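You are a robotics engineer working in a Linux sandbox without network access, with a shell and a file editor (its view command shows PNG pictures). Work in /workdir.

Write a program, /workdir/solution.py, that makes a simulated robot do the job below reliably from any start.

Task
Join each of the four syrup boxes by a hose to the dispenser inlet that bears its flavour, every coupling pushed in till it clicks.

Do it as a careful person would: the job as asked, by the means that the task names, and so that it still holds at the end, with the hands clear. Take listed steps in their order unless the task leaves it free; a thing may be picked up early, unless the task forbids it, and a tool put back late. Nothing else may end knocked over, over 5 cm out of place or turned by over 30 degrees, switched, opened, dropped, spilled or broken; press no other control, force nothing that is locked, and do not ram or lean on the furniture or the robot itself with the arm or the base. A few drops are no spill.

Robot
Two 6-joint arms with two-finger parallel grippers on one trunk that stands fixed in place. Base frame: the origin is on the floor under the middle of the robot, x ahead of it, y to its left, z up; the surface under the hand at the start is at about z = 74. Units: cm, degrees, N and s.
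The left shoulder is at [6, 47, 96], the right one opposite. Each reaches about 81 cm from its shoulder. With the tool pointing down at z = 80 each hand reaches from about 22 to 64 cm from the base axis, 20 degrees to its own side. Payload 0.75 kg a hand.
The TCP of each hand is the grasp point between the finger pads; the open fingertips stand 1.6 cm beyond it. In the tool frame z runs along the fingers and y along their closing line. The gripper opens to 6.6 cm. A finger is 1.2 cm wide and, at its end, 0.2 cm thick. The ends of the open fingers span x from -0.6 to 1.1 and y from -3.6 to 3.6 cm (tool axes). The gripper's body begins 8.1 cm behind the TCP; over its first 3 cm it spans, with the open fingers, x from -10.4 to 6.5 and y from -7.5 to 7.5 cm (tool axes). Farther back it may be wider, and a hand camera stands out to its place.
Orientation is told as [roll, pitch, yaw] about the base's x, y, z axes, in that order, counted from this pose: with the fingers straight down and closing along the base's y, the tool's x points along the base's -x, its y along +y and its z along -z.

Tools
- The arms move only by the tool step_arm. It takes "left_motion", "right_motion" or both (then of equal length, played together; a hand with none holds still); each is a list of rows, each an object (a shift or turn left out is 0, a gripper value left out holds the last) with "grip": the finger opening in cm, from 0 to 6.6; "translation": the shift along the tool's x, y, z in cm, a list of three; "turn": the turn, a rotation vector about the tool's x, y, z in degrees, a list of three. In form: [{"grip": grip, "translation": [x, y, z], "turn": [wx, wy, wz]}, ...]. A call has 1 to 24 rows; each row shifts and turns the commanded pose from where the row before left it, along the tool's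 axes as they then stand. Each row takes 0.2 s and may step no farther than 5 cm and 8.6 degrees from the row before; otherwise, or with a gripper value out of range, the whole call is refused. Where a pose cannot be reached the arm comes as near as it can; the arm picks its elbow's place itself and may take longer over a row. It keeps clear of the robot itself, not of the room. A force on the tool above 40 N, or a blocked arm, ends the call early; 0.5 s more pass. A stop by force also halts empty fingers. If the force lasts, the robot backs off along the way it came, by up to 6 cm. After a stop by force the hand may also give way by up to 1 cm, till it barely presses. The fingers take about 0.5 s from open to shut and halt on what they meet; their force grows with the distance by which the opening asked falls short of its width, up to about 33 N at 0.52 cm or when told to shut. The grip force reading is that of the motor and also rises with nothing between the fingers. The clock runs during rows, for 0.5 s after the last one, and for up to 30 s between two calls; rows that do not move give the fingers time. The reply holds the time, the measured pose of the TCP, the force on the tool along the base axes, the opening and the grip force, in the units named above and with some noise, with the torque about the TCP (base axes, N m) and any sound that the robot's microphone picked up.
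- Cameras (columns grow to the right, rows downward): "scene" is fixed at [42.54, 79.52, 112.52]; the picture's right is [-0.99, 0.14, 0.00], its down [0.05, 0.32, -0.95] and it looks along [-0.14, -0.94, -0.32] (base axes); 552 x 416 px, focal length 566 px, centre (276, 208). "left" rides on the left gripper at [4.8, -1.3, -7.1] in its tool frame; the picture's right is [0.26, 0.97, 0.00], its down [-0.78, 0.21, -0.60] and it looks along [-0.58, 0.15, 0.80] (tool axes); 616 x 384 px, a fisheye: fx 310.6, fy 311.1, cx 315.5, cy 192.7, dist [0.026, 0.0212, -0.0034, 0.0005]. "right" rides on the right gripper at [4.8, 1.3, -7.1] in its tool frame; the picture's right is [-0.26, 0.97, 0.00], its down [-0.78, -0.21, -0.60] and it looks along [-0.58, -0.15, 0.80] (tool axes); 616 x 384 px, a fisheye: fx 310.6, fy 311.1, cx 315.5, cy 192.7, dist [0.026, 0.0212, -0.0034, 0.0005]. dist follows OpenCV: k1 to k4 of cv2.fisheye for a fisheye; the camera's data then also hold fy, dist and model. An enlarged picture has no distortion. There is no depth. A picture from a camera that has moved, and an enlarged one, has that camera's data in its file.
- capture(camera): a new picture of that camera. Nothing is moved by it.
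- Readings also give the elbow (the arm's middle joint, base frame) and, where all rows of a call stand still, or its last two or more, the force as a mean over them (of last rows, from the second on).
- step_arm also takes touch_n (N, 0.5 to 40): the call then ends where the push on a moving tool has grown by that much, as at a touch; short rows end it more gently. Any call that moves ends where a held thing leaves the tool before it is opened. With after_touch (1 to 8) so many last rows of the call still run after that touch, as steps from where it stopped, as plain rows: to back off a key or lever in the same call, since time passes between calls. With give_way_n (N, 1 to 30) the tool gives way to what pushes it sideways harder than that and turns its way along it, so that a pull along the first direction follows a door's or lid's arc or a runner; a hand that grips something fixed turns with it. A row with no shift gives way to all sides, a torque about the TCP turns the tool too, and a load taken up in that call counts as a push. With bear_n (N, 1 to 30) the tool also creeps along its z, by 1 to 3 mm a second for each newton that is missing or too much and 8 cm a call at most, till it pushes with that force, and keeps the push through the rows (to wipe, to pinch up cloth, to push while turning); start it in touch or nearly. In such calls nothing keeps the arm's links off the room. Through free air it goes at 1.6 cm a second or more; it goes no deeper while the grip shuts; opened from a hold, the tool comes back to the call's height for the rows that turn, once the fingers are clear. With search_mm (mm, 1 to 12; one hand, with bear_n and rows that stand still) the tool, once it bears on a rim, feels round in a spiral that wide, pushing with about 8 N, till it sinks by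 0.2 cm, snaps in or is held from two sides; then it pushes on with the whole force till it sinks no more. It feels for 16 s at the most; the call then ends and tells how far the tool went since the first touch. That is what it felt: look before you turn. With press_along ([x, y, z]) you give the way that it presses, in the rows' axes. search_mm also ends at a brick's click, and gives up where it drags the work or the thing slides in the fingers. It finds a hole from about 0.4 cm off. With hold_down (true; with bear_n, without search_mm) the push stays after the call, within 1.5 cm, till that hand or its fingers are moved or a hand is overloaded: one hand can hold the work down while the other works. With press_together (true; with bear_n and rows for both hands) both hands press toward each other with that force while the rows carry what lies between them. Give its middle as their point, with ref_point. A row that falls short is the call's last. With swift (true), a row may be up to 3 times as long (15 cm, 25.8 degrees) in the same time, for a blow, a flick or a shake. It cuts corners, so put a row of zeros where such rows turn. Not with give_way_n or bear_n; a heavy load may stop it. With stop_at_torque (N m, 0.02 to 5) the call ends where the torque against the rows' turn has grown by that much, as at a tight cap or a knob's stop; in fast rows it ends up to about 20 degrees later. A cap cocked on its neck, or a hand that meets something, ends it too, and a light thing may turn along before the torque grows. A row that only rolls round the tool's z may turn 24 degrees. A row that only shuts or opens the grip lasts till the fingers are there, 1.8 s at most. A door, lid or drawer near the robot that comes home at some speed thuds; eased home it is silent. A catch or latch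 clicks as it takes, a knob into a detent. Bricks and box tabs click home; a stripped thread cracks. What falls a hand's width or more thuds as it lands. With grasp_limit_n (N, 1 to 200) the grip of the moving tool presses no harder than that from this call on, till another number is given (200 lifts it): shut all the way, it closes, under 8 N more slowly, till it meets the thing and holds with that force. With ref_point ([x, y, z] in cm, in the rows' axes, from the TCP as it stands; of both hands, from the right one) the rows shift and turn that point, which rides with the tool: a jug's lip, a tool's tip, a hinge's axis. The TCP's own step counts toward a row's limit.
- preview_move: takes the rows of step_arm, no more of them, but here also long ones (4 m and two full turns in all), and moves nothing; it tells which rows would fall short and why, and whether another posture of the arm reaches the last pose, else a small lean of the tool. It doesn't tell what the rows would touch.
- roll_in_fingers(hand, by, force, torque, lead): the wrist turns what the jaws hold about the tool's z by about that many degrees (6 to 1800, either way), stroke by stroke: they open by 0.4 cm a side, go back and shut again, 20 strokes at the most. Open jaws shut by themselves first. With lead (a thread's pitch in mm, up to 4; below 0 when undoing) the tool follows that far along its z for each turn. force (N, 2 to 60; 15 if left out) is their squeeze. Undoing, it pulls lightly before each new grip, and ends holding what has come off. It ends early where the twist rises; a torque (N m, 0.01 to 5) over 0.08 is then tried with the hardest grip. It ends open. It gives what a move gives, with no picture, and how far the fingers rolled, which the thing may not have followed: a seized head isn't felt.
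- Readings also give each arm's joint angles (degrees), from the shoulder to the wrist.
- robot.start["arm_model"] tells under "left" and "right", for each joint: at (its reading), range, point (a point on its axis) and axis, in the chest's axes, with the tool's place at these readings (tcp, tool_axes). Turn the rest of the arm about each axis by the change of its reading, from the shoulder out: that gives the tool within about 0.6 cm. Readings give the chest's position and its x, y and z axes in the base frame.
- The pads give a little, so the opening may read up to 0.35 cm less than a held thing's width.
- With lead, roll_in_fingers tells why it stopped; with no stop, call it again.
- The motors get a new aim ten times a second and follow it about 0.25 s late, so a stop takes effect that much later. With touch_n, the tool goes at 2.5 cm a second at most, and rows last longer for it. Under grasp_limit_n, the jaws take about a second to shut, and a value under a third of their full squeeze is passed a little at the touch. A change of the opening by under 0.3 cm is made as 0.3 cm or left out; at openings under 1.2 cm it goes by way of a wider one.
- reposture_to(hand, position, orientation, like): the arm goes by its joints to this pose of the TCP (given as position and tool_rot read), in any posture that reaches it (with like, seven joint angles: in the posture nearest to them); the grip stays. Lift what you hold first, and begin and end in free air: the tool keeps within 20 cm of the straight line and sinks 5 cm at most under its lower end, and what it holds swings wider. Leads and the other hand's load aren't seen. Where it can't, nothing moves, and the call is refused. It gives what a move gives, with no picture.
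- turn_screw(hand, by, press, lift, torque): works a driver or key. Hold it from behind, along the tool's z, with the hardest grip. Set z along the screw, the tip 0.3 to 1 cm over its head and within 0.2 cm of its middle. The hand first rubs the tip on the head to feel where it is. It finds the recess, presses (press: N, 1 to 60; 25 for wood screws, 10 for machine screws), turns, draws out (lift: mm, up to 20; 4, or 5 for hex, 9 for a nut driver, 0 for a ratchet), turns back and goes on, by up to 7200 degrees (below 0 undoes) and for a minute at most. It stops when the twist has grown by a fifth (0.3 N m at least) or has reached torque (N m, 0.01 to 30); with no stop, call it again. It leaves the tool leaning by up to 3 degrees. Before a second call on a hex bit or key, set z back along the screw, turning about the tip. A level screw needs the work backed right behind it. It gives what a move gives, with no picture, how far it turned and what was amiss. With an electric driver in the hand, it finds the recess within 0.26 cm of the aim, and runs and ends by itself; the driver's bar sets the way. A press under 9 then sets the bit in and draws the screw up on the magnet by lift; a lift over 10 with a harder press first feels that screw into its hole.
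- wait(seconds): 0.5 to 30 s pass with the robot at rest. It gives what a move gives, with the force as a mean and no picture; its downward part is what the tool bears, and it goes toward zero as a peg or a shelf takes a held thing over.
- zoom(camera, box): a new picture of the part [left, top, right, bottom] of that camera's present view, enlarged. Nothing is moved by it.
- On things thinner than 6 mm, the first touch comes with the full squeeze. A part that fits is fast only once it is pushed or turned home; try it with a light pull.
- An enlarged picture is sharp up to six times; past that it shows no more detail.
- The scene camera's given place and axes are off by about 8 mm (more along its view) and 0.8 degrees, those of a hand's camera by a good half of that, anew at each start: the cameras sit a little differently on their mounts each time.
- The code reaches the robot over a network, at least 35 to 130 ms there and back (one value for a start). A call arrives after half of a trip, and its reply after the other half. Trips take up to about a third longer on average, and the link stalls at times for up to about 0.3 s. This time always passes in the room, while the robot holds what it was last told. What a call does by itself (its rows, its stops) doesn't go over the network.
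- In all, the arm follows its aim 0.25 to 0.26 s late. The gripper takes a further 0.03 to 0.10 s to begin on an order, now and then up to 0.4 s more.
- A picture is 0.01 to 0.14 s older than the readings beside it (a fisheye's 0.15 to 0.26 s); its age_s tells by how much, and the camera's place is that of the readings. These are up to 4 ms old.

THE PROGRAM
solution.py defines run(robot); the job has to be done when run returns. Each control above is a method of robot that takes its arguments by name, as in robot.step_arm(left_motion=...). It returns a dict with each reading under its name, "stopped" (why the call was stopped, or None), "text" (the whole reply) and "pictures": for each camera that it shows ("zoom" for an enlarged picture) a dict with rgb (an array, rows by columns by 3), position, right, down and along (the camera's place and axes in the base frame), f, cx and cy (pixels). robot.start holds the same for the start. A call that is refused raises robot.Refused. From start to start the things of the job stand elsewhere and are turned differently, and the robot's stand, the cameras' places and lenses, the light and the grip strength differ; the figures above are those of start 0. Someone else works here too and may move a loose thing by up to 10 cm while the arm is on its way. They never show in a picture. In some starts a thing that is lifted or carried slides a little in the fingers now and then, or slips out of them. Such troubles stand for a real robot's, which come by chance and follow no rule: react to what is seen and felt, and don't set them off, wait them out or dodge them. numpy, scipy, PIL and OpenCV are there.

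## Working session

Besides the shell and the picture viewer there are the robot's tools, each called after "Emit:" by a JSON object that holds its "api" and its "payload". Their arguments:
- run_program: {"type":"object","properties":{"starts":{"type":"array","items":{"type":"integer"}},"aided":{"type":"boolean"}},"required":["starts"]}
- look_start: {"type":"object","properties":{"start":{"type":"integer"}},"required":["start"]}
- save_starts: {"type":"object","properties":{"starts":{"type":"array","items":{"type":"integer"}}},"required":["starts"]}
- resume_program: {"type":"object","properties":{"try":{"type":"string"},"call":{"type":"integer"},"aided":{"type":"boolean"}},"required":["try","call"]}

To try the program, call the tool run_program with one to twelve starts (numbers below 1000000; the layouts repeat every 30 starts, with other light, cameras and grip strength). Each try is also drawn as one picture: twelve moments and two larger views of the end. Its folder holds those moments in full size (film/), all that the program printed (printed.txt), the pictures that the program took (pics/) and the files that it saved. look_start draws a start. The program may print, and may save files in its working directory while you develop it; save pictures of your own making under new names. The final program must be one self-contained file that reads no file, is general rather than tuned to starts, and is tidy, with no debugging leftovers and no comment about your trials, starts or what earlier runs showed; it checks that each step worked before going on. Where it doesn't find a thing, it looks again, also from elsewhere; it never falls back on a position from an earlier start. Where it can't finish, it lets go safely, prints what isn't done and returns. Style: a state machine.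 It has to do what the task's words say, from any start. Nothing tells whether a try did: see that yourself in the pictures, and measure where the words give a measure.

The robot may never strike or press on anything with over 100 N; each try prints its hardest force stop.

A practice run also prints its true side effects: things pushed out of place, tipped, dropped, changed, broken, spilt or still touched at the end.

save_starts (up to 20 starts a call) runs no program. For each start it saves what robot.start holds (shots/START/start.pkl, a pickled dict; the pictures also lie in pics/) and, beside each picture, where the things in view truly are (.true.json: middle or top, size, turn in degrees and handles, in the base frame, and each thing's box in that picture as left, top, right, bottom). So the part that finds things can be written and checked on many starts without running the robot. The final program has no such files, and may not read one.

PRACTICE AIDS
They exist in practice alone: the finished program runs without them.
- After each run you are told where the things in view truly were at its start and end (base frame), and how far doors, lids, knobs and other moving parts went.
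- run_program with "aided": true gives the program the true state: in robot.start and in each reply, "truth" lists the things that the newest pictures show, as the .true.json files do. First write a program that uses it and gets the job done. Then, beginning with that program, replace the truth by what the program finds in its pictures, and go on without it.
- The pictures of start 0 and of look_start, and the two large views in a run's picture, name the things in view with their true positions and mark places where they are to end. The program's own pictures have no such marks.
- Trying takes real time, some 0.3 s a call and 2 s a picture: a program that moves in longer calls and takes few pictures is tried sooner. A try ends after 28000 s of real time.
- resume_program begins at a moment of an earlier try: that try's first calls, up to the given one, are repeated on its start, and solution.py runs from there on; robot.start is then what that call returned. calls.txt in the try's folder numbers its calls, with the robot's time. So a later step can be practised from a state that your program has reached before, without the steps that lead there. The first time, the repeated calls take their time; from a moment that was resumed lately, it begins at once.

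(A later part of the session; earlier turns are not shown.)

```bash
cd /workdir && wc -l dev/parts/* && cat dev/parts/a_head.py dev/parts/c_arm.py
```

```text
  108 dev/parts/a_head.py
  263 dev/parts/b_vision.py
  174 dev/parts/c_arm.py
  242 dev/parts/d_map.py
  392 dev/parts/e_plan.py
  284 dev/parts/f_hand.py
  248 dev/parts/g_job.py
 1711 total
"""Joins each syrup box by a hose to the dispenser inlet of its flavour.

Units are cm, N and radians; places are in the base frame unless a name says otherwise.
"""
import itertools
from dataclasses import dataclass
from typing import NamedTuple

import cv2
import numpy as np
from scipy import ndimage
from scipy.spatial.distance import cdist
from scipy.spatial.transform import Rotation

TABLE = 74.0
SOCKET_HEIGHT = TABLE + 4.2
CARRY_HEIGHT = TABLE + 15
X, Y, UP = np.eye(3)
LEVEL = X + Y


class Setback(Exception):
    """A step did not work; the job goes on from a new look at the table."""


# ------------------------------------------------------------------ geometry

def unit(v):
    return v / np.linalg.norm(v, axis=-1, keepdims=True)


def turn(rotation_vector):
    return Rotation.from_rotvec(rotation_vector).as_matrix()


def turn_vector(matrix):
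    return Rotation.from_matrix(matrix).as_rotvec()


def turn_between(a, b):
    """The smallest rotation that takes the direction a to b."""
    normal = np.cross(a, b)
    sine = np.linalg.norm(normal) + 1e-12
    return turn(normal / sine * np.arctan2(sine, a @ b))


def heading(angle):
    return np.array([np.cos(angle), np.sin(angle), 0.0])


def axes_along(axis):
    """Rows: the axis, the level direction to its left, and the one above both."""
    left = unit(np.cross(UP, axis))
    return np.array([axis, left, np.cross(axis, left)])


def grid(*ranges):
    return np.stack(np.meshgrid(*ranges, indexing='ij'), -1).reshape(-1, len(ranges))


class Pose(NamedTuple):
    """A place of the TCP; the columns of `axes` are the tool's axes."""
    position: np.ndarray
    axes: np.ndarray

    def shifted(self, by):
        return Pose(self.position + by, self.axes)

    def raised_to(self, height):
        return self.shifted(max(0, height - self.position[2]) * UP)

    def turned(self, rotation, pivot):
        return Pose(pivot + rotation @ (self.position - pivot), rotation @ self.axes)

    def to_base(self, points):
        return self.position + points @ self.axes.T

    def to_tool(self, points):
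        return (points - self.position) @ self.axes


class Line(NamedTuple):
    """A round part: its front end, and the axis from there into the part."""
    origin: np.ndarray
    axis: np.ndarray

    def at(self, distance):
        return self.origin + distance * self.axis

    def shifted(self, by):
        return Line(self.origin + by, self.axis)

    def to_base(self, pose):
        return Line(pose.to_base(self.origin), pose.axes @ self.axis)

    def to_tool(self, pose):
        return Line(pose.to_tool(self.origin), self.axis @ pose.axes)


HAND_DOWN = np.diag([-1.0, 1.0, -1.0])


def hand_axes(forward, tilt, roll=0.0):
    """Tool axes for a hand that faces `forward`, leans back by `tilt` and to its right by `roll` degrees."""
    lean = turn(np.radians(roll) * X) @ turn(-np.radians(tilt) * Y)
    return axes_along(forward).T @ lean @ HAND_DOWN


# ------------------------------------------------------------------ the arms

# The hand's housing, its rail, the motor with the wrist, and the camera: from and to along each of the tool's axes.
HAND_BODY = np.concatenate([grid(*(np.linspace(low, high, int((high - low) / 2.5) + 2) for low, high in part)) for part in (
    [(-10.4, -5), (-2.4, 2.4), (-14, -9.3)], [(-3, 3), (-7.5, 7.5), (-10.5, -7.6)],
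    [(-3.3, 3), (-3, 3), (-28, -10)], [(3.5, 7), (-3.3, 3.3), (-10, -6.5)])])


class Arm:
    """One arm: its kinematics, its newest readings and the pose that it is told to keep."""
    JOINTS = [0, 1, 3, 4, 5, 6]
    STIFFNESS = np.array([75, 230, 250, 55, 90, 17]) * 100.0
    REACH = 58.5
    LEAST_WRIST_BEND = np.radians(14)
    TRUNK_FRONT, TRUNK_TOP = 16.8, 90

    def __init__(self, robot, name):
        self.robot, self.name = robot, name
        self.side = 1 if name == 'left' else -1
        model = robot.start['arm_model'][name]
        chest = Pose(np.array(robot.start['chest position']), np.array(robot.start['chest axes']).T)
        self.home_angles = np.radians(model['at'])[self.JOINTS]
        self.limits = np.radians(model['range'])[self.JOINTS]
        self.pivots = chest.to_base(np.array(model['point'])[self.JOINTS])
        self.hinges = unit(np.array(model['axis'])[self.JOINTS] @ chest.axes.T)
        self.home = Pose(chest.to_base(np.array(model['tcp'])), chest.axes @ np.array(model['tool_axes']).T)
        self.shoulder = self.pivots[1]
        self.wrist = self.home.to_tool(self.pivots[4])
        self.clicks = 0
        self.read(robot.start)
        self.aim = self.pose
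        self.camera = self.pose.to_tool(np.array(robot.start['pictures'][name]['position']))
        self.camera_error, self.calibrated = np.zeros(3), False

    def read(self, reply):
        self.reply = reply
        self.clicks += 'snap' in reply['text']
        rotation = Rotation.from_euler('xyz', reply[self.name + '_tool_rot'], degrees=True).as_matrix()
        self.pose = Pose(np.array(reply[self.name + '_position']), rotation @ HAND_DOWN)
        self.angles = np.radians(reply[self.name + '_joint angles'])[self.JOINTS]
        self.opening, self.force = reply[self.name + '_opening'], np.array(reply[self.name + '_force'])

    def forward(self, angles):
        """The tool's pose and the Jacobian at these joint angles."""
        rotation, shift, hinges, pivots = np.eye(3), np.zeros(3), [], []
        steps = turn(self.hinges * (angles - self.home_angles)[:, None])
        for hinge, pivot, step in zip(self.hinges, self.pivots, steps):
            hinges.append(rotation @ hinge)
            pivots.append(rotation @ pivot + shift)
            rotation = rotation @ step
            shift = pivots[-1] - rotation @ pivot
        pose = Pose(rotation @ self.home.position + shift, rotation @ self.home.axes)
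        return pose, np.c_[np.cross(hinges, pose.position - pivots), hinges].T

    def solve(self, pose):
        """The joint angles for a pose, with the elbow up and the wrist bent downward."""
        angles = self.home_angles.copy()
        now, wanted = self.pivots[4] - self.shoulder, pose.to_base(self.wrist) - self.shoulder
        angles[0] += self.hinges[0, 2] * (np.arctan2(wanted[1], wanted[0]) - np.arctan2(now[1], now[0]))
        for _ in range(6):
            reached, jacobian = self.forward(angles)
            wrist = reached.to_base(self.wrist)
            slopes = jacobian[:3, :3] + np.cross(jacobian[3:, :3].T, wrist - reached.position).T
            angles[:3] += np.clip(np.linalg.solve(slopes, self.shoulder + wanted - wrist), -0.6, 0.6)
        angles[3:] = 0
        straight, jacobian = self.forward(angles)
        forearm, hinge, fingers = jacobian[3:, 3:].T
        frame = np.array([forearm, hinge, np.cross(forearm, hinge)])
        rest = frame @ pose.axes @ straight.axes.T @ frame.T
        angles[3:] = Rotation.from_matrix(rest).as_euler('XYX') * [1, 1, np.sign(forearm @ fingers)]
        return angles

    def stretch(self, pose):
        return np.linalg.norm(pose.to_base(self.wrist) - self.shoulder)

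    def reaches(self, pose, spare=0.0):
        x, _, z = pose.to_base(HAND_BODY).T
        blocked = (x < self.TRUNK_FRONT + 0.4 * spare) & (z < self.TRUNK_TOP) | (z < TABLE + 1.5)
        if blocked.any() or not 22 < self.stretch(pose) < self.REACH - spare:
            return False
        angles = self.solve(pose)
        margins = 0.1 + spare * np.array([0, 0, 0, 0, 0, 0.15])
        within = (angles > self.limits[:, 0] + margins) & (angles < self.limits[:, 1] - margins)
        return within.all() and angles[4] > self.LEAST_WRIST_BEND + np.radians(3 * spare)

    def route(self, start, goal):
        """Poses along a smooth motion of the joints that does not sag below the straight way."""
        first, last = self.solve(start), self.solve(goal)
        count = int(np.degrees(np.abs(last - first).max()) / 4) + 1
        poses = []
        for share in np.arange(1, count) / count:
            height = start.position[2] + share * (goal.position[2] - start.position[2])
            poses.append(self.forward(first + share * (last - first))[0].raised_to(height))
        return poses + [goal]

    def follow(self, poses, step=4.5, grip=None, **options):
        """Goes straight from pose to pose. Any stop but an awaited touch is a setback."""
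        rows, aims = [], [self.aim]
        for goal in poses:
            start = aims[-1]
            shift, spin = goal.position - start.position, turn_vector(start.axes.T @ goal.axes)
            count = int(max(np.linalg.norm(shift) / step, np.linalg.norm(spin) / np.radians(1.8 * step))) + 1
            for _ in range(count):
                rows.append({'translation': list(shift @ aims[-1].axes / count), 'turn': list(np.degrees(spin) / count)})
                aims.append(Pose(aims[-1].position + shift / count, aims[-1].axes @ turn(spin / count)))
        rows.append({})
        if grip is not None:
            rows[0]['grip'] = grip
        for first in range(0, len(rows), 24):
            self.read(self.robot.step_arm(**{self.name + '_motion': rows[first:first + 24]}, **options))
            if 'lies on the row' in self.reply['text']:
                way = unit(aims[-1].position - aims[0].position)
                self.aim = aims[0].shifted((self.pose.position - aims[0].position) @ way * way)
                return
            if self.reply['stopped'] or 'out of reach' in self.reply['text']:
                note('STOP', self.name, self.reply['stopped'], self.pose.position, aims[-1].position)
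                self.aim = self.pose
                raise Setback(self.reply['stopped'] or 'a pose is out of reach')
        self.aim = aims[-1]

    def travel(self, goal, **options):
        self.follow(self.route(self.aim, goal), **options)

    def correct(self, goal, **options):
        """Moves the aim by what the readings lack of the goal, which makes up for friction and sag."""
        aim = Pose(self.aim.position + goal.position - self.pose.position, goal.axes @ self.pose.axes.T @ self.aim.axes)
        self.follow([aim], step=1.5, **options)

    def renew_aim(self):
        """Tells the robot the aim outright, since rows only add to an aim that stops may have changed."""
        angles = Rotation.from_matrix(self.aim.axes @ HAND_DOWN).as_euler('xyz', degrees=True)
        self.read(self.robot.reposture_to(hand=self.name, position=list(self.aim.position), orientation=list(angles),
                                          like=self.reply[self.name + '_joint angles']))

    def grip(self, opening, **options):
        self.follow([], grip=opening, **options)

    def lag(self):
        """By how much friction and load keep each joint from its aim."""
        return self.solve(self.aim) - self.solve(self.pose)

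    def pressing(self, pose, lag, force, point):
        """The aim at which the soft joints, held at this pose and lagging so, exert this force through this point."""
        angles = self.solve(pose)
        torques = self.forward(angles)[1].T @ np.r_[force, np.cross(point - pose.position, force)]
        return self.forward(angles + lag + torques / self.STIFFNESS)[0]

    def calibrate_camera(self):
        """Learns from a picture of the open fingers where the camera really sits on the hand."""
        picture = Picture(self.robot.capture(camera=self.name)['pictures'][self.name])
        picture.eye, picture.axes = self.pose.to_tool(picture.eye), picture.axes @ self.pose.axes
        shifts = grid(*[np.arange(-1.8, 1.81, 0.15)] * 3)
        line, share = locate(picture, Fingers(self.opening), Line(np.zeros(3), X), shifts, [X], 0.12, fixed_axis=True)
        if share > 0.6:
            self.camera, self.camera_error, self.calibrated = picture.eye - line.origin, line.origin, True
        note('  camera', self.name, line.origin, share)

    def develop(self, data):
        picture = Picture(data)
        picture.eye -= self.pose.axes @ self.camera_error
        picture.leave_out(Fingers(self.opening), self.pose)
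        return picture

    def picture(self):
        return self.develop(self.robot.capture(camera=self.name)['pictures'][self.name])

    def close_up(self, overview, point, radius):
        """An enlarged picture of the surroundings of a point in the overview."""
        half = np.clip(radius * overview.pixels_per_cm(point), 52, 150)
        centre = np.clip(overview.project(point), half, overview.size - half)
        box = [int(value) for value in (*(centre - half), *(centre + half))]
        return self.develop(self.robot.zoom(camera=self.name, box=box)['pictures']['zoom'])
```

```bash
cd /workdir && cat dev/parts/d_map.py
```

```text
# ------------------------------------------------------------------ a map of the hoses

def join_views(pictures):
    """Turns pictures taken from one spot so that each agrees with the one before."""
    finder, matcher = cv2.SIFT_create(contrastThreshold=0.02), cv2.BFMatcher(crossCheck=True)
    features = [finder.detectAndCompute(picture.rgb, picture.clear.astype('u1')) for picture in pictures]
    for i in range(1, len(pictures)):
        (known_points, known), (new_points, new) = features[i - 1], features[i]
        if min(len(known_points), len(new_points)) < 10:
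            continue
        pairs = np.array([(known_points[match.queryIdx].pt, new_points[match.trainIdx].pt)
                          for match in matcher.match(known, new)]) + 0.5
        wanted = unit(pictures[i - 1].point(pairs[:, 0], TABLE + 2) - pictures[i].eye)
        seen = pictures[i].ray(pairs[:, 1])
        correction, over_table = np.eye(3), wanted[:, 0] > -0.1
        for tolerance in np.radians([7, 3, 1.5, 0.7, 0.35]):
            agree = over_table & (np.linalg.norm(seen @ correction.T - wanted, axis=1) < tolerance)
            if agree.sum() >= 6:
                correction = Rotation.align_vectors(wanted[agree], seen[agree])[0].as_matrix()
        pictures[i].axes = pictures[i].axes @ correction.T


def disc(diameter):
    return cv2.getStructuringElement(cv2.MORPH_ELLIPSE, (int(diameter) | 1,) * 2)


class Map:
    """A level plane as the pictures show it, between two corners; columns run along x and rows along y."""
    CELL = 0.2

    def __init__(self, pictures, low, high, height):
        self.low, self.height = np.array(low[:2]), height
        size = ((np.array(high[:2]) - self.low) / self.CELL).astype(int)
        self.points = self.point(np.indices(size).T + 0.5)
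        total, weights = 0, 1e-9
        for picture in pictures:
            pixels = picture.project(self.points)
            weight = sample(cv2.distanceTransform(picture.clear.astype('u1'), cv2.DIST_L2, 3), pixels) ** 4
            total, weights = total + weight[..., None] * sample(picture.rgb, pixels), weights + weight
        self.clear = weights > 0.5
        nearest = ndimage.distance_transform_edt(~self.clear, return_distances=False, return_indices=True)
        self.log = np.log(total / weights[..., None] + 15).astype('f4')[tuple(nearest)]

    def point(self, cells):
        return np.concatenate([self.low + self.CELL * cells, np.full(cells[..., :1].shape, self.height)], -1)

    def value(self, image, points):
        cells = (points[..., :2] - self.low) / self.CELL
        return sample(image, cells.reshape(-1, cells.shape[-2], 2)).reshape(points.shape[:-1] + image.shape[2:])


def front_direction(area, flavour, socket):
    """The axis of a socket, from the level edges of the coloured label above it."""
    likeness = cv2.GaussianBlur(colour_likeness(area, flavour), (0, 0), 1.5)
    dy, dx = np.gradient(likeness)
    near = (np.abs(area.points - socket - [8, 0, 0]) < [5.5, 12, 1]).all(2)
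    slants = np.degrees(np.arctan(dy[near] / (dx[near] + 1e-9)))
    votes, edges = np.histogram(slants, 71, (-35.5, 35.5), weights=np.hypot(dx, dy)[near] ** 2)
    return heading(np.radians(edges[ndimage.gaussian_filter1d(votes, 2).argmax()] + 0.5))


def front_spots(area):
    """The coloured spots on a map at the sockets' height that have no other, such as a label's, in front of them."""
    spots = [(flavour, area.point(spot)) for flavour in FLAVOURS for spot in colour_spots(area, flavour, 1 / area.CELL, 0.11)]
    return [(flavour, point) for flavour, point in spots
            if not any(point[0] - other[0] > max(2, 0.6 * abs(point[1] - other[1])) for _, other in spots)]


def find_sockets(area):
    """The spouts of the boxes and the inlets that the map shows, by flavour and kind."""
    spots, sockets = front_spots(area), {}
    for flavour, point in spots:
        in_row = any(name != flavour and 3.5 < np.linalg.norm(other - point) < 7 for name, other in spots)
        sockets.setdefault((flavour, 'inlet' if in_row else 'box'), point)
    row = sorted((point for (_, kind), point in sockets.items() if kind == 'inlet'), key=lambda point: point[1])
    if len(row) < 3:
        raise Setback('the inlets are not in sight')
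    for (flavour, kind), point in sockets.items():
        axis = front_direction(area, flavour, point) if kind == 'box' else unit(np.cross(row[-1] - row[0], UP))
        sockets[flavour, kind] = Line(point - SOCKET.middle * axis, axis)
    return sockets


def track_sockets(area, known):
    """The known sockets where the map shows them, and the keys of those it does show; the others shift with the rest."""
    spots = front_spots(area)
    shifts = {key: [point - line.at(SOCKET.middle) for flavour, point in spots if flavour == key[0]] for key, line in known.items()}
    small = [shift for options in shifts.values() for shift in options if np.linalg.norm(shift) < 7]
    if len(small) < 2:
        raise Setback('the sockets are not in sight')
    common = np.median(small, 0)
    sockets, seen = {}, set()
    for key, line in known.items():
        # A box may have been moved aside; a spot that lies farther back is its label.
        near = [shift for shift in shifts[key] if np.linalg.norm(shift - common) < (12 if key[1] == 'box' else 2.5)
                and (shift - common)[0] < 3]
        sockets[key] = line.shifted(min(near, key=lambda shift: shift[0] + 0.3 * np.linalg.norm(shift - common), default=common))
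        seen.update([key] if near else [])
    return sockets, seen


class Hose(NamedTuple):
    """A way that a hose may run, in steps of 1 cm, to the coupling at its end."""
    path: np.ndarray
    end: Line
    cost: float


class HoseMap(Map):
    """Where the white hoses and their couplings lie."""
    ANGLES = np.radians(np.arange(0, 360, 7.5))

    def __init__(self, pictures, low, high):
        super().__init__(pictures, low, high, TABLE + 0.7)
        self.eye = pictures[-1].eye
        grey = cv2.GaussianBlur(self.log.min(2), (0, 0), 0.5)
        ground = cv2.morphologyEx(cv2.medianBlur(grey, 5), cv2.MORPH_CLOSE, disc(0.6 / self.CELL))
        lighter = grey - cv2.morphologyEx(ground, cv2.MORPH_OPEN, disc(4.4 / self.CELL))
        contrast = np.maximum(cv2.GaussianBlur(cv2.dilate(lighter, disc(2.6 / self.CELL)), (0, 0), 3), 0.45)
        self.white = np.clip(2 * lighter / contrast - 0.5, 0, 1) * self.clear
        xx, xy, yy = (-6 * ndimage.gaussian_filter(grey, 1.3, order=order) / contrast for order in ((0, 2), (1, 1), (2, 0)))
        self.ridges = np.dstack([(xx + yy) / 2, (yy - xx) / 2, -xy])
        self.beige = cv2.medianBlur(255 * (self.log[..., 0] - self.log[..., 2] > 0.2).astype('u1'), 25) > 0
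        self.room = self.CELL * ndimage.distance_transform_edt(self.white < 0.6).astype('f4')
        self.coupling_scores = np.array([self.coupling_score(angle) for angle in self.ANGLES])

    def image_of(self, point):
        """Where a raised point shows on the map."""
        return self.eye + (point - self.eye) * (self.eye[2] - self.height) / (self.eye[2] - point[2])

    def coupling_score(self, angle):
        """For each cell, how much it looks like the middle of a coupling whose hose leaves at this angle."""
        offsets = (np.indices((55, 55)).T - 27) * self.CELL
        along, aside = offsets @ heading(angle)[:2], np.abs(offsets @ heading(angle + np.pi / 2)[:2])
        kernel = 0
        for first, last, inner, outer, weight in COUPLING_ZONES:
            zone = np.clip(np.min([along - first, last - along, aside - inner, outer - aside], 0) / self.CELL + 0.5, 0, 1)
            kernel = kernel + weight * zone / zone.sum()
        return cv2.filter2D(self.white, -1, kernel.astype('f4')) - 0.3 - 0.4 * self.beige

    def score(self, coupling):
        """How much the map looks like this coupling."""
        sector = round(np.arctan2(*coupling.axis[1::-1]) / self.ANGLES[1]) % len(self.ANGLES)
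        return self.value(self.coupling_scores[sector], coupling.at(COUPLING.middle)[None, None]).item()

    def whiteness(self, stretch):
        """How much the map looks like a straight stretch of hose there."""
        cells = stretch.at(COUPLING.middle) + grid(np.linspace(-2, 2, 9), [-0.3, 0, 0.3], [0]) @ axes_along(stretch.axis)
        return self.value(self.white, cells[None]).mean()

    def crowding(self, middles, axes):
        """How near to other hoses couplings would lie at these places."""
        bodies = middles[:, None] + np.arange(-3, 4)[:, None] * axes[:, None]
        return (2.5 - np.minimum(self.value(self.room, bodies), 2.5)).mean(1) ** 2

    def couplings(self, least):
        """The couplings with at least this score, the clearest first."""
        best = self.coupling_scores.max(0)
        peaks = [tuple(peak) for peak in np.argwhere((best > least) & (best == cv2.dilate(best, disc(2.6 / self.CELL))))]
        return [lying(self.points[peak], heading(self.ANGLES[self.coupling_scores[(..., *peak)].argmax()]))
                for peak in sorted(peaks, key=lambda peak: -best[peak])]

    def follow(self, coupling, edge):
        """The likely ways of the hose that leaves this coupling, by a beam search; one may hang over the table's edge."""
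        rear = coupling.at(COUPLING_LENGTH)
        seen = self.image_of(rear)
        length = HOSE_LENGTH + 0.7 * (rear - seen) @ coupling.axis
        aside, bend = grid(np.arange(-1.2, 1.3, 0.2), np.radians([-15, 0, 15])).T
        points = seen + aside[:, None] * axes_along(coupling.axis)[1]
        angles, costs = np.arctan2(*coupling.axis[1::-1]) + bend, aside ** 2
        bends, steps, arrivals, hanging = np.radians([-30, -23, -17, -12, -7, -3, 0, 3, 7, 12, 17, 23, 30]), [], [], []
        while len(steps) < length + 7:
            angles = angles[:, None] + bends
            ways = np.dstack([np.cos(angles), np.sin(angles), 0 * angles])
            points = points[:, None] + ways
            mean, cosine, sine = np.moveaxis(self.value(self.ridges, points), -1, 0)
            ridge = np.clip(0.5 * mean + 1.5 * (cosine * np.cos(2 * angles) + sine * np.sin(2 * angles)), 0, 1)
            white = (self.value(self.white, points) + self.value(self.white, points - ways / 2)) / 2
            costs = (costs[:, None] + 1.5 * (1 - white) + (1 - ridge) + 6 * bends ** 2).ravel()
            points, ways, angles = points.reshape(-1, 3), ways.reshape(-1, 3), angles.ravel()
            sectors = np.round(angles / self.ANGLES[1]).astype(int)
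            order = np.argsort(costs)
            states = np.round(points[order, :2] / 0.3) @ [1e6, 1e3] + sectors[order] % len(self.ANGLES)
            kept = order[np.sort(np.unique(states, return_index=True)[1])[:3000]]
            points, ways, angles, costs = points[kept], ways[kept], angles[kept], costs[kept]
            steps.append((points, kept // len(bends)))
            for i in np.flatnonzero((points[:, 0] < edge - 1.5) & (ways[:, 0] < -0.5) & (len(steps) < length))[:1]:
                end = lying(points[i] - (length + 3 - len(steps)) * X, X)
                hanging.append((costs[i] - 0.2 * len(steps) + HANGING, len(steps), i, end))
            if len(steps) > length - 7:
                middles = points + (COUPLING_LENGTH - COUPLING.middle) * ways
                columns, rows = np.clip((middles[:, :2] - self.low) / self.CELL, 0, np.array(self.white.shape[::-1]) - 1).astype(int).T
                scores = self.coupling_scores[(sectors[kept] + len(self.ANGLES) // 2) % len(self.ANGLES), rows, columns]
                totals = costs - 0.2 * len(steps) + UNLIKENESS * (1 - scores) + 0.15 * (len(steps) - length) ** 2
                arrivals += [(totals[i], len(steps), i, lying(middles[i], -ways[i])) for i in np.flatnonzero(scores > 0.35)]
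        hoses = []
        for total, count, index, end in sorted(arrivals + sorted(hanging)[:1], key=lambda arrival: arrival[0]):
            if len(hoses) < 6 and not any(same_coupling(end, other) for other in [coupling] + [hose.end for hose in hoses]):
                path = []
                for points, parents in steps[count - 1::-1]:
                    path.append(points[index])
                    index = parents[index]
                hoses.append(Hose(np.array(path[::-1]), end, total))
        return hoses

    def offset_from(self, earlier, point):
        """How far the surroundings of a point of an earlier map lie off on this one, and how alike they look."""
        reach = 5.6
        around = (np.indices(np.array(self.white.shape[::-1]) + 2 * round(reach / self.CELL)).T + 0.5) - reach / self.CELL
        now, fits = cv2.GaussianBlur(self.white, (0, 0), 2), []
        for angle in np.radians([-8, -4, 0, 4, 8]):
            points = point + (self.point(around) - point) @ turn(angle * UP)
            before = cv2.GaussianBlur(earlier.value(earlier.white, points), (0, 0), 2)
            likeness = np.nan_to_num(cv2.matchTemplate(before, now, cv2.TM_CCOEFF_NORMED, mask=self.clear.astype('f4')))
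            offsets = reach - self.CELL * np.indices(likeness.shape[::-1]).T
            likeness -= 0.003 * (offsets ** 2).sum(2)
            fits.append((likeness.max(), *offsets.reshape(-1, 2)[likeness.argmax()]))
        likeness, *offset = max(fits)
        return np.array([*offset, 0]), likeness


def lying(middle, axis):
    return Line(np.r_[middle[:2], TABLE + 0.9] - COUPLING.middle * axis, axis)


def untraced(coupling):
    """The first stretch of a coupling's hose, taken to be straight."""
    return Hose(coupling.at(COUPLING_LENGTH + np.arange(6, 0, -1)[:, None]), coupling, UNTRACED)


def same_coupling(a, b):
    offset = (a.at(COUPLING.middle) - b.at(COUPLING.middle)) @ axes_along(a.axis).T
    return abs(offset[0]) < 3 and abs(offset[1]) < 1.2 and a.axis @ b.axis > 0.7


HOSE_LENGTH = 54
# What it costs to take for a coupling something wholly unlike one, to do without seeing one, and without a traced way.
UNLIKENESS, HANGING, UNTRACED = 14, 17, 22
# Around a coupling's middle: from, to (toward the hose), inner, outer (to either side), weight of whiteness there.
COUPLING_ZONES = [(-1.3, 1.3, -1, 0.4, 0.3), (-1.3, 1.3, 0.4, 0.8, 0.7), (-1.3, 1.3, 1.25, 1.7, -0.4),
                  (-2.9, -2.1, -1, 1.0, -0.5), (-4.4, -3.4, -1, 0.7, -0.2), (1.9, 3.2, 0.6, 1.0, -0.6), (3, 5, -1, 0.3, 0.3)]
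```

```bash
cd /workdir && cat dev/parts/e_plan.py
```

```text
# ------------------------------------------------------------------ the survey of one side of the table

def plugged_in(socket):
    """The coupling that sits home in a socket."""
    return Line(socket.at(STEM_LENGTH), -socket.axis)


def middle_of_inlets(sockets):
    return np.mean([line.origin for (_, kind), line in sockets.items() if kind == 'inlet'], 0)


def look_over(arm, middle, attempt):
    """Pictures of the arm's side of the table, all from one spot; each attempt has another."""
    x, y, z = [(31, 19, 109), (34, 24, 108), (28, 15, 107), (28, 24, 110)][attempt % 4]
    spot, pictures = np.array([x, middle + y * arm.side, z]), []
    for pitch in np.radians([-31, -17, -3, 11, 25]):
        axes = turn(-pitch * Y) @ hand_axes(heading(np.radians(-15 * arm.side)), 0)
        arm.travel(Pose(spot - axes @ arm.camera, axes), grip=6.6)
        if not arm.calibrated:
            arm.calibrate_camera()
        pictures.append(arm.picture())
    join_views(pictures)
    return pictures


def socket_map(pictures):
    middle = pictures[0].eye[1]
    return Map(pictures, (35, middle - 46), (72, middle + 46), SOCKET_HEIGHT)


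class Survey:
    """The sockets and hoses on one side of the table, from pictures that are turned by a `correction` first."""

    def __init__(self, side, pictures, correction, sockets, plugged):
        self.side, self.pictures, self.sockets, self.keys = side, pictures, sockets, set(plugged)
        self.correction = np.eye(3)
        self.read(correction)

    def read(self, correction):
        self.correction = correction @ self.correction
        for picture in self.pictures:
            picture.axes = picture.axes @ correction.T
        self.sockets, self.seen = track_sockets(socket_map(self.pictures), self.sockets)
        self.dispenser = middle_of_inlets(self.sockets)
        middle = self.dispenser + [-15, 18 * self.side, 0]
        self.map = HoseMap(self.pictures, middle - [27, 42, 0], middle + [27, 42, 0])
        self.edge = self.table_edge()
        self.plugged = {key: plugged_in(self.sockets[key]) for key in self.keys}
        self.obstacles = Obstacles(self.sockets, self.plugged)
        self.loose = [coupling for coupling in self.map.couplings(0.42) if self.is_loose(coupling)]

    def amend(self, surveyed, found):
        """Turns the pictures so that a point lies where the hand has found it."""
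        self.read(turn_between(unit(surveyed - self.map.eye), unit(np.r_[found[:2], surveyed[2]] - self.map.eye)))

    def table_edge(self):
        """How far ahead of the robot the table begins."""
        colour = self.map.log - self.map.log[..., 1:2] * [1, 0.85, 1]
        table = np.median(colour[np.abs(self.map.points[..., 0] - self.dispenser[0] + 12) < 8], 0)
        share = (np.linalg.norm(colour - table, axis=2) < 0.15).mean(0)
        return self.map.points[0, np.argmax(share > 0.35), 0]

    def is_loose(self, coupling):
        """Whether something that looks like a coupling lies on the table and is none of the plugged ones."""
        middle = coupling.at(COUPLING.middle)
        for other in self.plugged.values():
            along, aside, _ = axes_along(other.axis) @ (middle - self.map.image_of(other.at(COUPLING.middle)))
            if np.hypot(along, aside) < 1.5 or (abs(along) < 5 and abs(aside) < 2 and abs(coupling.axis @ other.axis) > 0.8):
                return False
        return self.edge - 2 < middle[0] < self.dispenser[0] + 2

    def empty_sockets(self):
        """The sockets that should hold a coupling but plainly do not."""
        def bare(coupling):
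            cells = self.map.image_of(coupling.at(COUPLING.middle)) + grid([-0.5, 0, 0.5], [-0.5, 0, 0.5], [0])[None]
            return self.map.value(self.map.white + ~self.map.clear, cells).max() < 0.15
        return {key for key in self.seen & self.keys if abs(self.sockets[key].origin - self.map.eye)[1] < 24 and bare(self.plugged[key])}

    def certainty(self, coupling):
        """From 0 for what may as well be a crossing of hoses, to 1 for what surely is a coupling."""
        return np.clip((self.map.score(coupling) - 0.6) / 0.3, 0, 1)

    def own(self, hint=None):
        """The likeliest loose couplings that belong to this side, which those do that are near the hint."""
        alone = sum((self.sockets[key].origin - self.dispenser)[1] * self.side < 0 for key in self.keys if key[1] == 'box') >= 2
        return [coupling for coupling in self.loose if (coupling.at(8) - self.dispenser)[1] * self.side > 0
                or (alone and self.certainty(coupling) > 0.3) or (hint and distance(hint.place, coupling) < 7)][:12]

    def hoses_from(self, coupling):
        return [hose for hose in self.map.follow(coupling, self.edge)
                if self.is_loose(hose.end) or hose.path[-1, 0] < self.edge]

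    def exposure(self, places):
        """How far places lie within the strip where a coupling may slip off the table or out of the hands' reach."""
        return np.maximum(0, max(self.edge + 6, Arm.TRUNK_FRONT + 11) - places[..., 0])

    def first_ends(self, spare_hose):
        """The hoses whose ends may go to a box, the best first.

        Of two hoses the rear one goes first, lest the other sweep it off the table. Of a hose's ends the one goes first
        from which it will curve toward the inlets without a loop, unless the other lies exposed.
        """
        ends = []
        for coupling in self.own():
            stub = untraced(coupling)
            hose = min(self.hoses_from(coupling) + [stub._replace(path=stub.path[::-1])], key=lambda hose: hose.cost)
            steps = np.diff(hose.path, axis=0)
            curve = self.side * np.cross(steps[:-1], steps[1:])[:, 2].sum()
            cost = (1 - 0.7 * self.certainty(coupling)) * (hose.cost + UNLIKENESS * (1 - self.map.score(coupling)))
            cost += spare_hose * max(0, hose.path[:, 0].mean() - self.edge - 8)
            exposure = self.exposure(hose.end.at(COUPLING.middle))
            ends.append(Hose(hose.path[::-1], coupling, cost + 2 * np.clip(1 - curve, 0, 2) + min(30, 0.5 * exposure * (exposure + 4))))
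            ends += [hose._replace(cost=cost + 4)] * int(exposure > 4)
        return best_for_each_end(ends)[:4]

    def far_ends(self, key, hint, spare_hose):
        """The ways that the hose may run that is plugged in here, the likeliest first.

        A way costs what it costs by itself, plus the best account of the couplings that are then left over.
        """
        own = self.own(hint)
        ways = [(coupling, way) for coupling in own for way in self.hoses_from(coupling)] if spare_hose else []
        hoses = self.hoses_from(self.plugged[key])
        hoses += [untraced(coupling)._replace(cost=UNTRACED + UNLIKENESS * (1 - self.map.score(coupling))) for coupling in own]

        def left_over(*used):
            return 12 * sum(self.certainty(coupling) for coupling in own if not any(same_coupling(coupling, end) for end in used))

        ends = []
        for hose in hoses:
            accounts = [way.cost + UNLIKENESS * (1 - self.map.score(start)) + 0.5 * (cdist(way.path, hose.path).min(1) < 0.6).sum()
                        + left_over(hose.end, start, way.end)
                        for start, way in ways if not (same_coupling(start, hose.end) or same_coupling(way.end, hose.end))]
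            end = next((coupling for coupling in self.loose if same_coupling(coupling, hose.end)), hose.end)
            cost = hose.cost + min(accounts + [UNTRACED * spare_hose + left_over(hose.end)])
            ends.append(Hose(hose.path, end, cost - (hint.weight * np.exp(-(distance(hint.place, end) / 6) ** 2) if hint else 0)))
        return best_for_each_end(ends)


def best_for_each_end(hoses):
    hoses = sorted(hoses, key=lambda hose: hose.cost)
    return [hose for i, hose in enumerate(hoses) if not any(same_coupling(hose.end, other.end) for other in hoses[:i])]


class Hint(NamedTuple):
    """Where the free end of a hose was last known to lie, and how much that counts."""
    place: Line
    weight: float


def distance(a, b):
    """How far two couplings lie apart."""
    return np.linalg.norm((a.at(COUPLING.middle) - b.at(COUPLING.middle))[:2])


# ------------------------------------------------------------------ room for the hand

def hand_points(opening):
    """Points all over the hand, in the tool's axes."""
    fingers = [(x, side * (opening / 2 + y), z) for share in np.linspace(0, 1, 9) for side in (1, -1)
               for x, y, z in [(-0.2 - 2.1 * share, 0.2 + 2.8 * share, 1.67 - 7.2 * share),
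                               (0.8 + 1.9 * share, 0.2 + 2.8 * share, 1.67 - 7.2 * share)]]
    return np.concatenate([fingers, HAND_BODY])


class Obstacles:
    """The boxes, the dispenser, the sockets and the plugged couplings, as upright blocks along the sockets' axes."""
    # From, to (along the axis), half the width, and the height of the top above the table.
    SPOUT, PLUG = (0, SOCKET_LENGTH, 1.4, 5.7), (STEM_LENGTH - COUPLING_LENGTH, 0, 0.9, 5.1)
    BODIES = {'box': [(SOCKET_LENGTH, 24, 5.5, 11.5)], 'inlet': [(SOCKET_LENGTH, 24, 4, 8.5), (7, 24, 4, 30)]}

    def __init__(self, sockets, plugged):
        blocks = [(key, size) for key in sockets for size in [self.SPOUT] + self.BODIES[key[1]] + [self.PLUG] * (key in plugged)]
        self.spouts = [key if size is self.SPOUT else None for key, size in blocks]
        self.first, self.last, self.half_width, self.top = np.array([size for _, size in blocks]).T
        self.frames = np.array([axes_along(sockets[key].axis)[:2] for key, _ in blocks])
        self.origins = np.array([sockets[key].origin for key, _ in blocks])

    def clearance(self, points, but=None):
        """The least distance of the points from the blocks; the spout `but` does not count."""
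        along, aside = np.einsum('pbk,bik->ipb', points[:, None] - self.origins, self.frames)
        beyond = np.array([np.maximum(self.first - along, along - self.last), np.abs(aside) - self.half_width,
                           points[:, 2:] - TABLE - self.top])
        distances = np.linalg.norm(np.maximum(beyond, 0), axis=0) + np.minimum(beyond.max(0), 0)
        return distances[:, [but is None or key != but for key in self.spouts]].min()

    def hand_clearance(self, pose, opening, but=None):
        return self.clearance(pose.to_base(hand_points(opening)), but)


# ------------------------------------------------------------------ planning

class Grasp(NamedTuple):
    """How the fingers take a lying coupling: `place` cm from its tip, facing its tip or else `backward`.

    A stretch of hose is taken like a coupling that would lie in its place.
    """
    place: float = 3.3
    tilt: float = 25
    roll: float = 0
    opening: float = 3.4
    backward: bool = False
    on_hose: bool = False

    def upward(self, coupling):
        return -hand_axes(coupling.axis if self.backward else -coupling.axis, 0, self.roll)[:, 2]

    def pose(self, coupling):
        """Where the TCP is when the lower fingertip just reaches the surface that the coupling lies on."""
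        tilt, roll = np.radians([self.tilt, self.roll])
        height = 1.67 * np.cos(tilt) + 0.3 * np.sin(tilt) + 0.5 * abs(np.sin(tilt))
        height += ((self.opening / 2 + 0.2) * abs(np.sin(roll)) - 0.9) / np.cos(roll)
        return Pose(coupling.at(self.place) + height * self.upward(coupling),
                    hand_axes(coupling.axis if self.backward else -coupling.axis, self.tilt, self.roll))

    def clutter(self, area, coupling):
        """How white the map is where the fingertips come down."""
        ahead = 0.012 * self.tilt * (1 if self.backward else -1)
        length, inner = (1.8, 0.95) if self.on_hose else (0.8, 1.45)
        lengths, widths = np.linspace(-length, length, 5) + self.place + ahead, np.linspace(inner, self.opening / 2 + 0.6, 4)
        zones = [coupling.origin + grid(lengths, side * widths, [0]) @ axes_along(coupling.axis) for side in (1, -1)]
        return area.value(area.white, np.array(zones)).mean(1).sum() * (1 + 2 * self.on_hose)

    def awkwardness(self):
        if self.on_hose:
            return self.tilt / 20 + (self.roll / 8) ** 2 + 3.4 - self.opening
        return (2 * abs(self.place - 3.3) ** 0.5 + abs(self.tilt - 25) / 15 + (self.roll / 11) ** 2
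                + 2.5 * (3.4 - self.opening) + 2 * self.backward)


ROLLS = (0, 10, -10, 18, -18)
PLUGGING_GRASPS = [Grasp(*values) for values in itertools.product((3.3, 2.9, 3.9), (25, 35), ROLLS, (3.4, 2.7))]
SHIFTING_GRASPS = [Grasp(*values) for values in itertools.product((3.3, 2.2, 4.1), (25, 0), ROLLS, (3.4, 2.7), (False, True))]
SHIFTING_GRASPS += [Grasp(3.3, tilt, roll, 2.5) for tilt in (25, 0) for roll in (27, -27)]
TUGGING_GRASPS = [Grasp(3.1, *values, True) for values in itertools.product((0, 20), (0, 10, -10), (3, 2.2), (False, True))]
TWIST, TUG_HEIGHT = 8, 2.5


def backed_off(pose, distance):
    return pose.shifted(pose.axes @ [0.2 * distance, 0, -distance])


def best_grasp(arm, survey, coupling, grasps, failures):
    """The cost and the best of these grasps, or None; those like one that has failed here cost more."""
    failed = [grasp for place, grasp in failures if distance(place, coupling) < 3]
    costs = [grasp.awkwardness() + 10 * grasp.clutter(survey.map, coupling)
             + sum(2 + 4 * (grasp.place == other.place) for other in failed) for grasp in grasps]
    best = None
    for cost, grasp in sorted(zip(costs, grasps)):
        if best and cost > best[0]:
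            break
        pose = grasp.pose(coupling)
        poses = [pose, backed_off(pose, 5), backed_off(pose, 5).raised_to(CARRY_HEIGHT)]
        if all(arm.reaches(each, spare=1.5) for each in poses):
            clearance = min(survey.obstacles.hand_clearance(each, grasp.opening) for each in poses)
            cost += 2 * max(0, 2 - clearance) ** 2
            if clearance > 0.4 and (best is None or cost < best[0]):
                best = cost, grasp
    return best


def tilt_of(held):
    """By how many degrees the hand leans back when the coupling that it holds is level."""
    return np.degrees(np.arctan2(-held.axis[2], held.axis[0]))


def plugging_pose(held, socket, gap, roll):
    """The pose that puts the tip of a coupling, held as given, `gap` before a socket."""
    axes = hand_axes(socket.axis, tilt_of(held), roll)
    axes = turn_between(axes @ -held.axis, socket.axis) @ axes
    return Pose(socket.at(-gap) - axes @ held.origin, axes)


def plugging_roll(arm, survey, key, socket, held, spare):
    """The cost and the best roll of the hand for plugging, or None. `socket` is where the arm will find the socket."""
    options = []
    for roll in np.arange(-20, 36, 2.5) * -arm.side:
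        twists = [plugging_pose(held, socket, -STEM_LENGTH - 0.4, roll + twist) for twist in (TWIST, -TWIST)]
        if all(arm.reaches(pose, spare) for pose in twists + [plugging_pose(held, socket, 5, roll)]):
            surveyed = [plugging_pose(held, survey.sockets[key], -STEM_LENGTH, roll + twist) for twist in (TWIST, -TWIST)]
            clearance = min(survey.obstacles.hand_clearance(pose, 2.2, but=key) for pose in surveyed)
            stretch = max(map(arm.stretch, twists))
            cost = (roll / 18) ** 2 + 2 * max(0, 1.5 - clearance) ** 2 + 0.1 * max(0, stretch + 4 - arm.REACH) ** 2
            options += [(cost, roll)] * int(clearance > 0.3 * spare - 0.3)
    return min(options, default=None)


def nominal_hold(tilt):
    coupling = Line(np.zeros(3), -X)
    return coupling.to_tool(Grasp(tilt=tilt).pose(coupling))


def resting_place(survey, arm, grasp, taker, spare, before, anchor):
    """Where and with which grasp `arm` can lay a coupling down: in the open, away from where it lay `before`,
    and where `taker` reaches it with some to `spare`.

    A hose that is let go takes the shape of a V. Its ends point away from the V's bend, which should stay on the table.
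    `anchor` is the coupling at the far end of the hose, if that is plugged in.
    """
    leg = 0.48 * HOSE_LENGTH
    rears = grid(np.arange(survey.edge + 5, survey.dispenser[0] - 10, 1.2),
                 survey.dispenser[1] + survey.side * np.arange(-18, 40, 1.2), [TABLE + 0.9])
    bends = (before if anchor is None else anchor).at(COUPLING_LENGTH + leg) * LEVEL + (TABLE + 0.9) * UP
    for _ in range(30):
        if anchor is not None:
            start = anchor.at(COUPLING_LENGTH) * LEVEL + (TABLE + 0.9) * UP
            bends = start + leg * unit(bends - start)
        bends = rears + leg * unit(bends - rears)
    axes = unit(bends - rears)
    costs = 1.2 * survey.map.crowding(rears - 2 * axes, axes) + 0.3 * np.maximum(0, survey.edge - bends[:, 0]) ** 2
    if anchor is not None:
        costs += np.maximum(0, np.linalg.norm(rears - start, axis=1) - 1.6 * leg) ** 2
    options = []
    for cost, rear, axis in zip(costs, rears, axes):
        place = Line(rear - COUPLING_LENGTH * axis, axis)
        cost += 0.1 * abs(distance(place, before) - 8)
        cost += 2 * survey.exposure(place.at(COUPLING.middle) - X)
        cost += 0.15 * max(0, arm.stretch(grasp._replace(roll=0).pose(place)) - arm.REACH) ** 2
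        # A coupling that is let go swings a little.
        stretch = max(taker.stretch(Grasp().pose(lying(place.at(COUPLING.middle), swung))) for swung in axes_near(axis, (-20, 20)))
        options.append((cost + 0.15 * max(0, stretch + spare - taker.REACH) ** 2, place))
    for cost, place in sorted(options, key=lambda option: option[0])[:400]:
        for laying in (grasp._replace(roll=roll, opening=2.7) for roll in ROLLS):
            pose = laying.pose(place)
            if (all(arm.reaches(each, spare=1) for each in (pose, pose.raised_to(CARRY_HEIGHT + 2)))
                    and min(survey.obstacles.hand_clearance(each, 3.4) for each in (pose, Grasp().pose(place))) > 2.5):
                note('  rest', cost, place, laying)
                return place, laying
    raise Setback('there is no place to lay the coupling down')


def dragged(chain, shifts, turns):
    """The middles and axes of the coupling that ends a chain of points, after each shift and turn of the first link."""
    links = np.diff(chain, axis=0)
    chains = np.repeat(chain[:, None], len(shifts), 1)
    for share in np.linspace(0.1, 1, 10):
        chains[0] = chain[0] + share * shifts
        chains[1] = chains[0] + turn(share * turns[:, None] * UP) @ links[0]
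        for i in range(2, len(chain)):
            chains[i] = chains[i - 1] + np.linalg.norm(links[i - 1]) * unit(chains[i] - chains[i - 1])
    return chains[-1], unit(chains[-2] - chains[-1])


class Tug(NamedTuple):
    """A pull on a stretch of hose, by a shift and a turn, which should bring the hose's end to the `outcome`."""
    cost: float
    arm: Arm
    stretch: Line
    grasp: Grasp
    shift: np.ndarray
    rotation: np.ndarray
    outcome: Line


def tugs_on(hose, arms, survey, anchor, failures):
    """Yields ways to tug at a hose; `anchor` is the coupling at its far end, if that is plugged in."""
    chain = np.vstack([hose.path, hose.end.at(COUPLING.middle)]) * LEVEL
    for i in range(2 if anchor is None else 14, len(chain) - 3, 2):
        stretch = lying(chain[i], unit(chain[i - 2] - chain[i + 2]))
        if chain[i, 0] < survey.edge + 1 or survey.map.whiteness(stretch) < 0.5:
            continue
        places = chain[i] + grid(*[np.arange(-22, 23, 2.0)] * 2, [0])
        ahead, aside = (places - survey.dispenser)[:, :2].T
        usable, turns = (survey.exposure(places) < 3) & (ahead < -9) & (np.abs(aside) < 52), np.zeros(len(places))
        if anchor is not None:
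            # The plugged part has to stay slack; a short one swings about its socket.
            now, then = (points - anchor.at(COUPLING_LENGTH) * LEVEL for points in (chain[i], places))
            usable &= np.abs(np.linalg.norm(then, axis=1) - 0.68 * min(i, 28)) < 0.2 * i
            turns = np.arctan2(np.cross(now, then)[:, 2], then @ now) * np.clip((36 - i) / 12, 0, 1)
        shifts = places - chain[i]
        middles, axes = dragged(np.vstack([chain[i], chain[i + 4:-2:4], chain[-1]]), shifts, turns)
        ahead, aside = (middles - survey.dispenser)[:, :2].T
        costs = (1.5 * survey.map.crowding(middles, axes) + 3 * np.maximum(0, axes[:, 0]) + 0.15 * np.linalg.norm(shifts, axis=1)
                 + survey.exposure(middles - 2 * X) + np.maximum(0, ahead + 12) + np.maximum(0, abs(survey.side * aside - 15) - 25)
                 + np.maximum(0, 8 - np.linalg.norm(middles - chain[-1], axis=1)) + 0.12 * (len(chain) - i))
        for arm in arms:
            cost, grasp = best_grasp(arm, survey, stretch, TUGGING_GRASPS, failures) or (0, None)
            for k in np.flatnonzero(usable)[np.argsort(costs[usable])][:40 if grasp else 0]:
                start, rotation = grasp.pose(stretch), turn(turns[k] * UP)
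                pose = Pose(start.position + shifts[k], rotation @ start.axes)
                if (all(arm.reaches(each, spare=1.5) for each in (pose, pose.raised_to(CARRY_HEIGHT + 2)))
                        and np.abs(arm.solve(pose) - arm.solve(start)).max() < np.pi / 2
                        and survey.obstacles.hand_clearance(pose, 3.4) > 2):
                    yield Tug(hose.cost + cost + costs[k], arm, stretch, grasp, shifts[k], rotation, lying(middles[k], axes[k]))
                    break


def best_tug(hoses, *setting):
    """The best tug on the likeliest of these hoses that allows one, or None."""
    tugs = (min(tugs_on(hose, *setting), key=lambda tug: tug.cost, default=None) for hose in hoses)
    return next((tug for tug in tugs if tug is not None), None)
```

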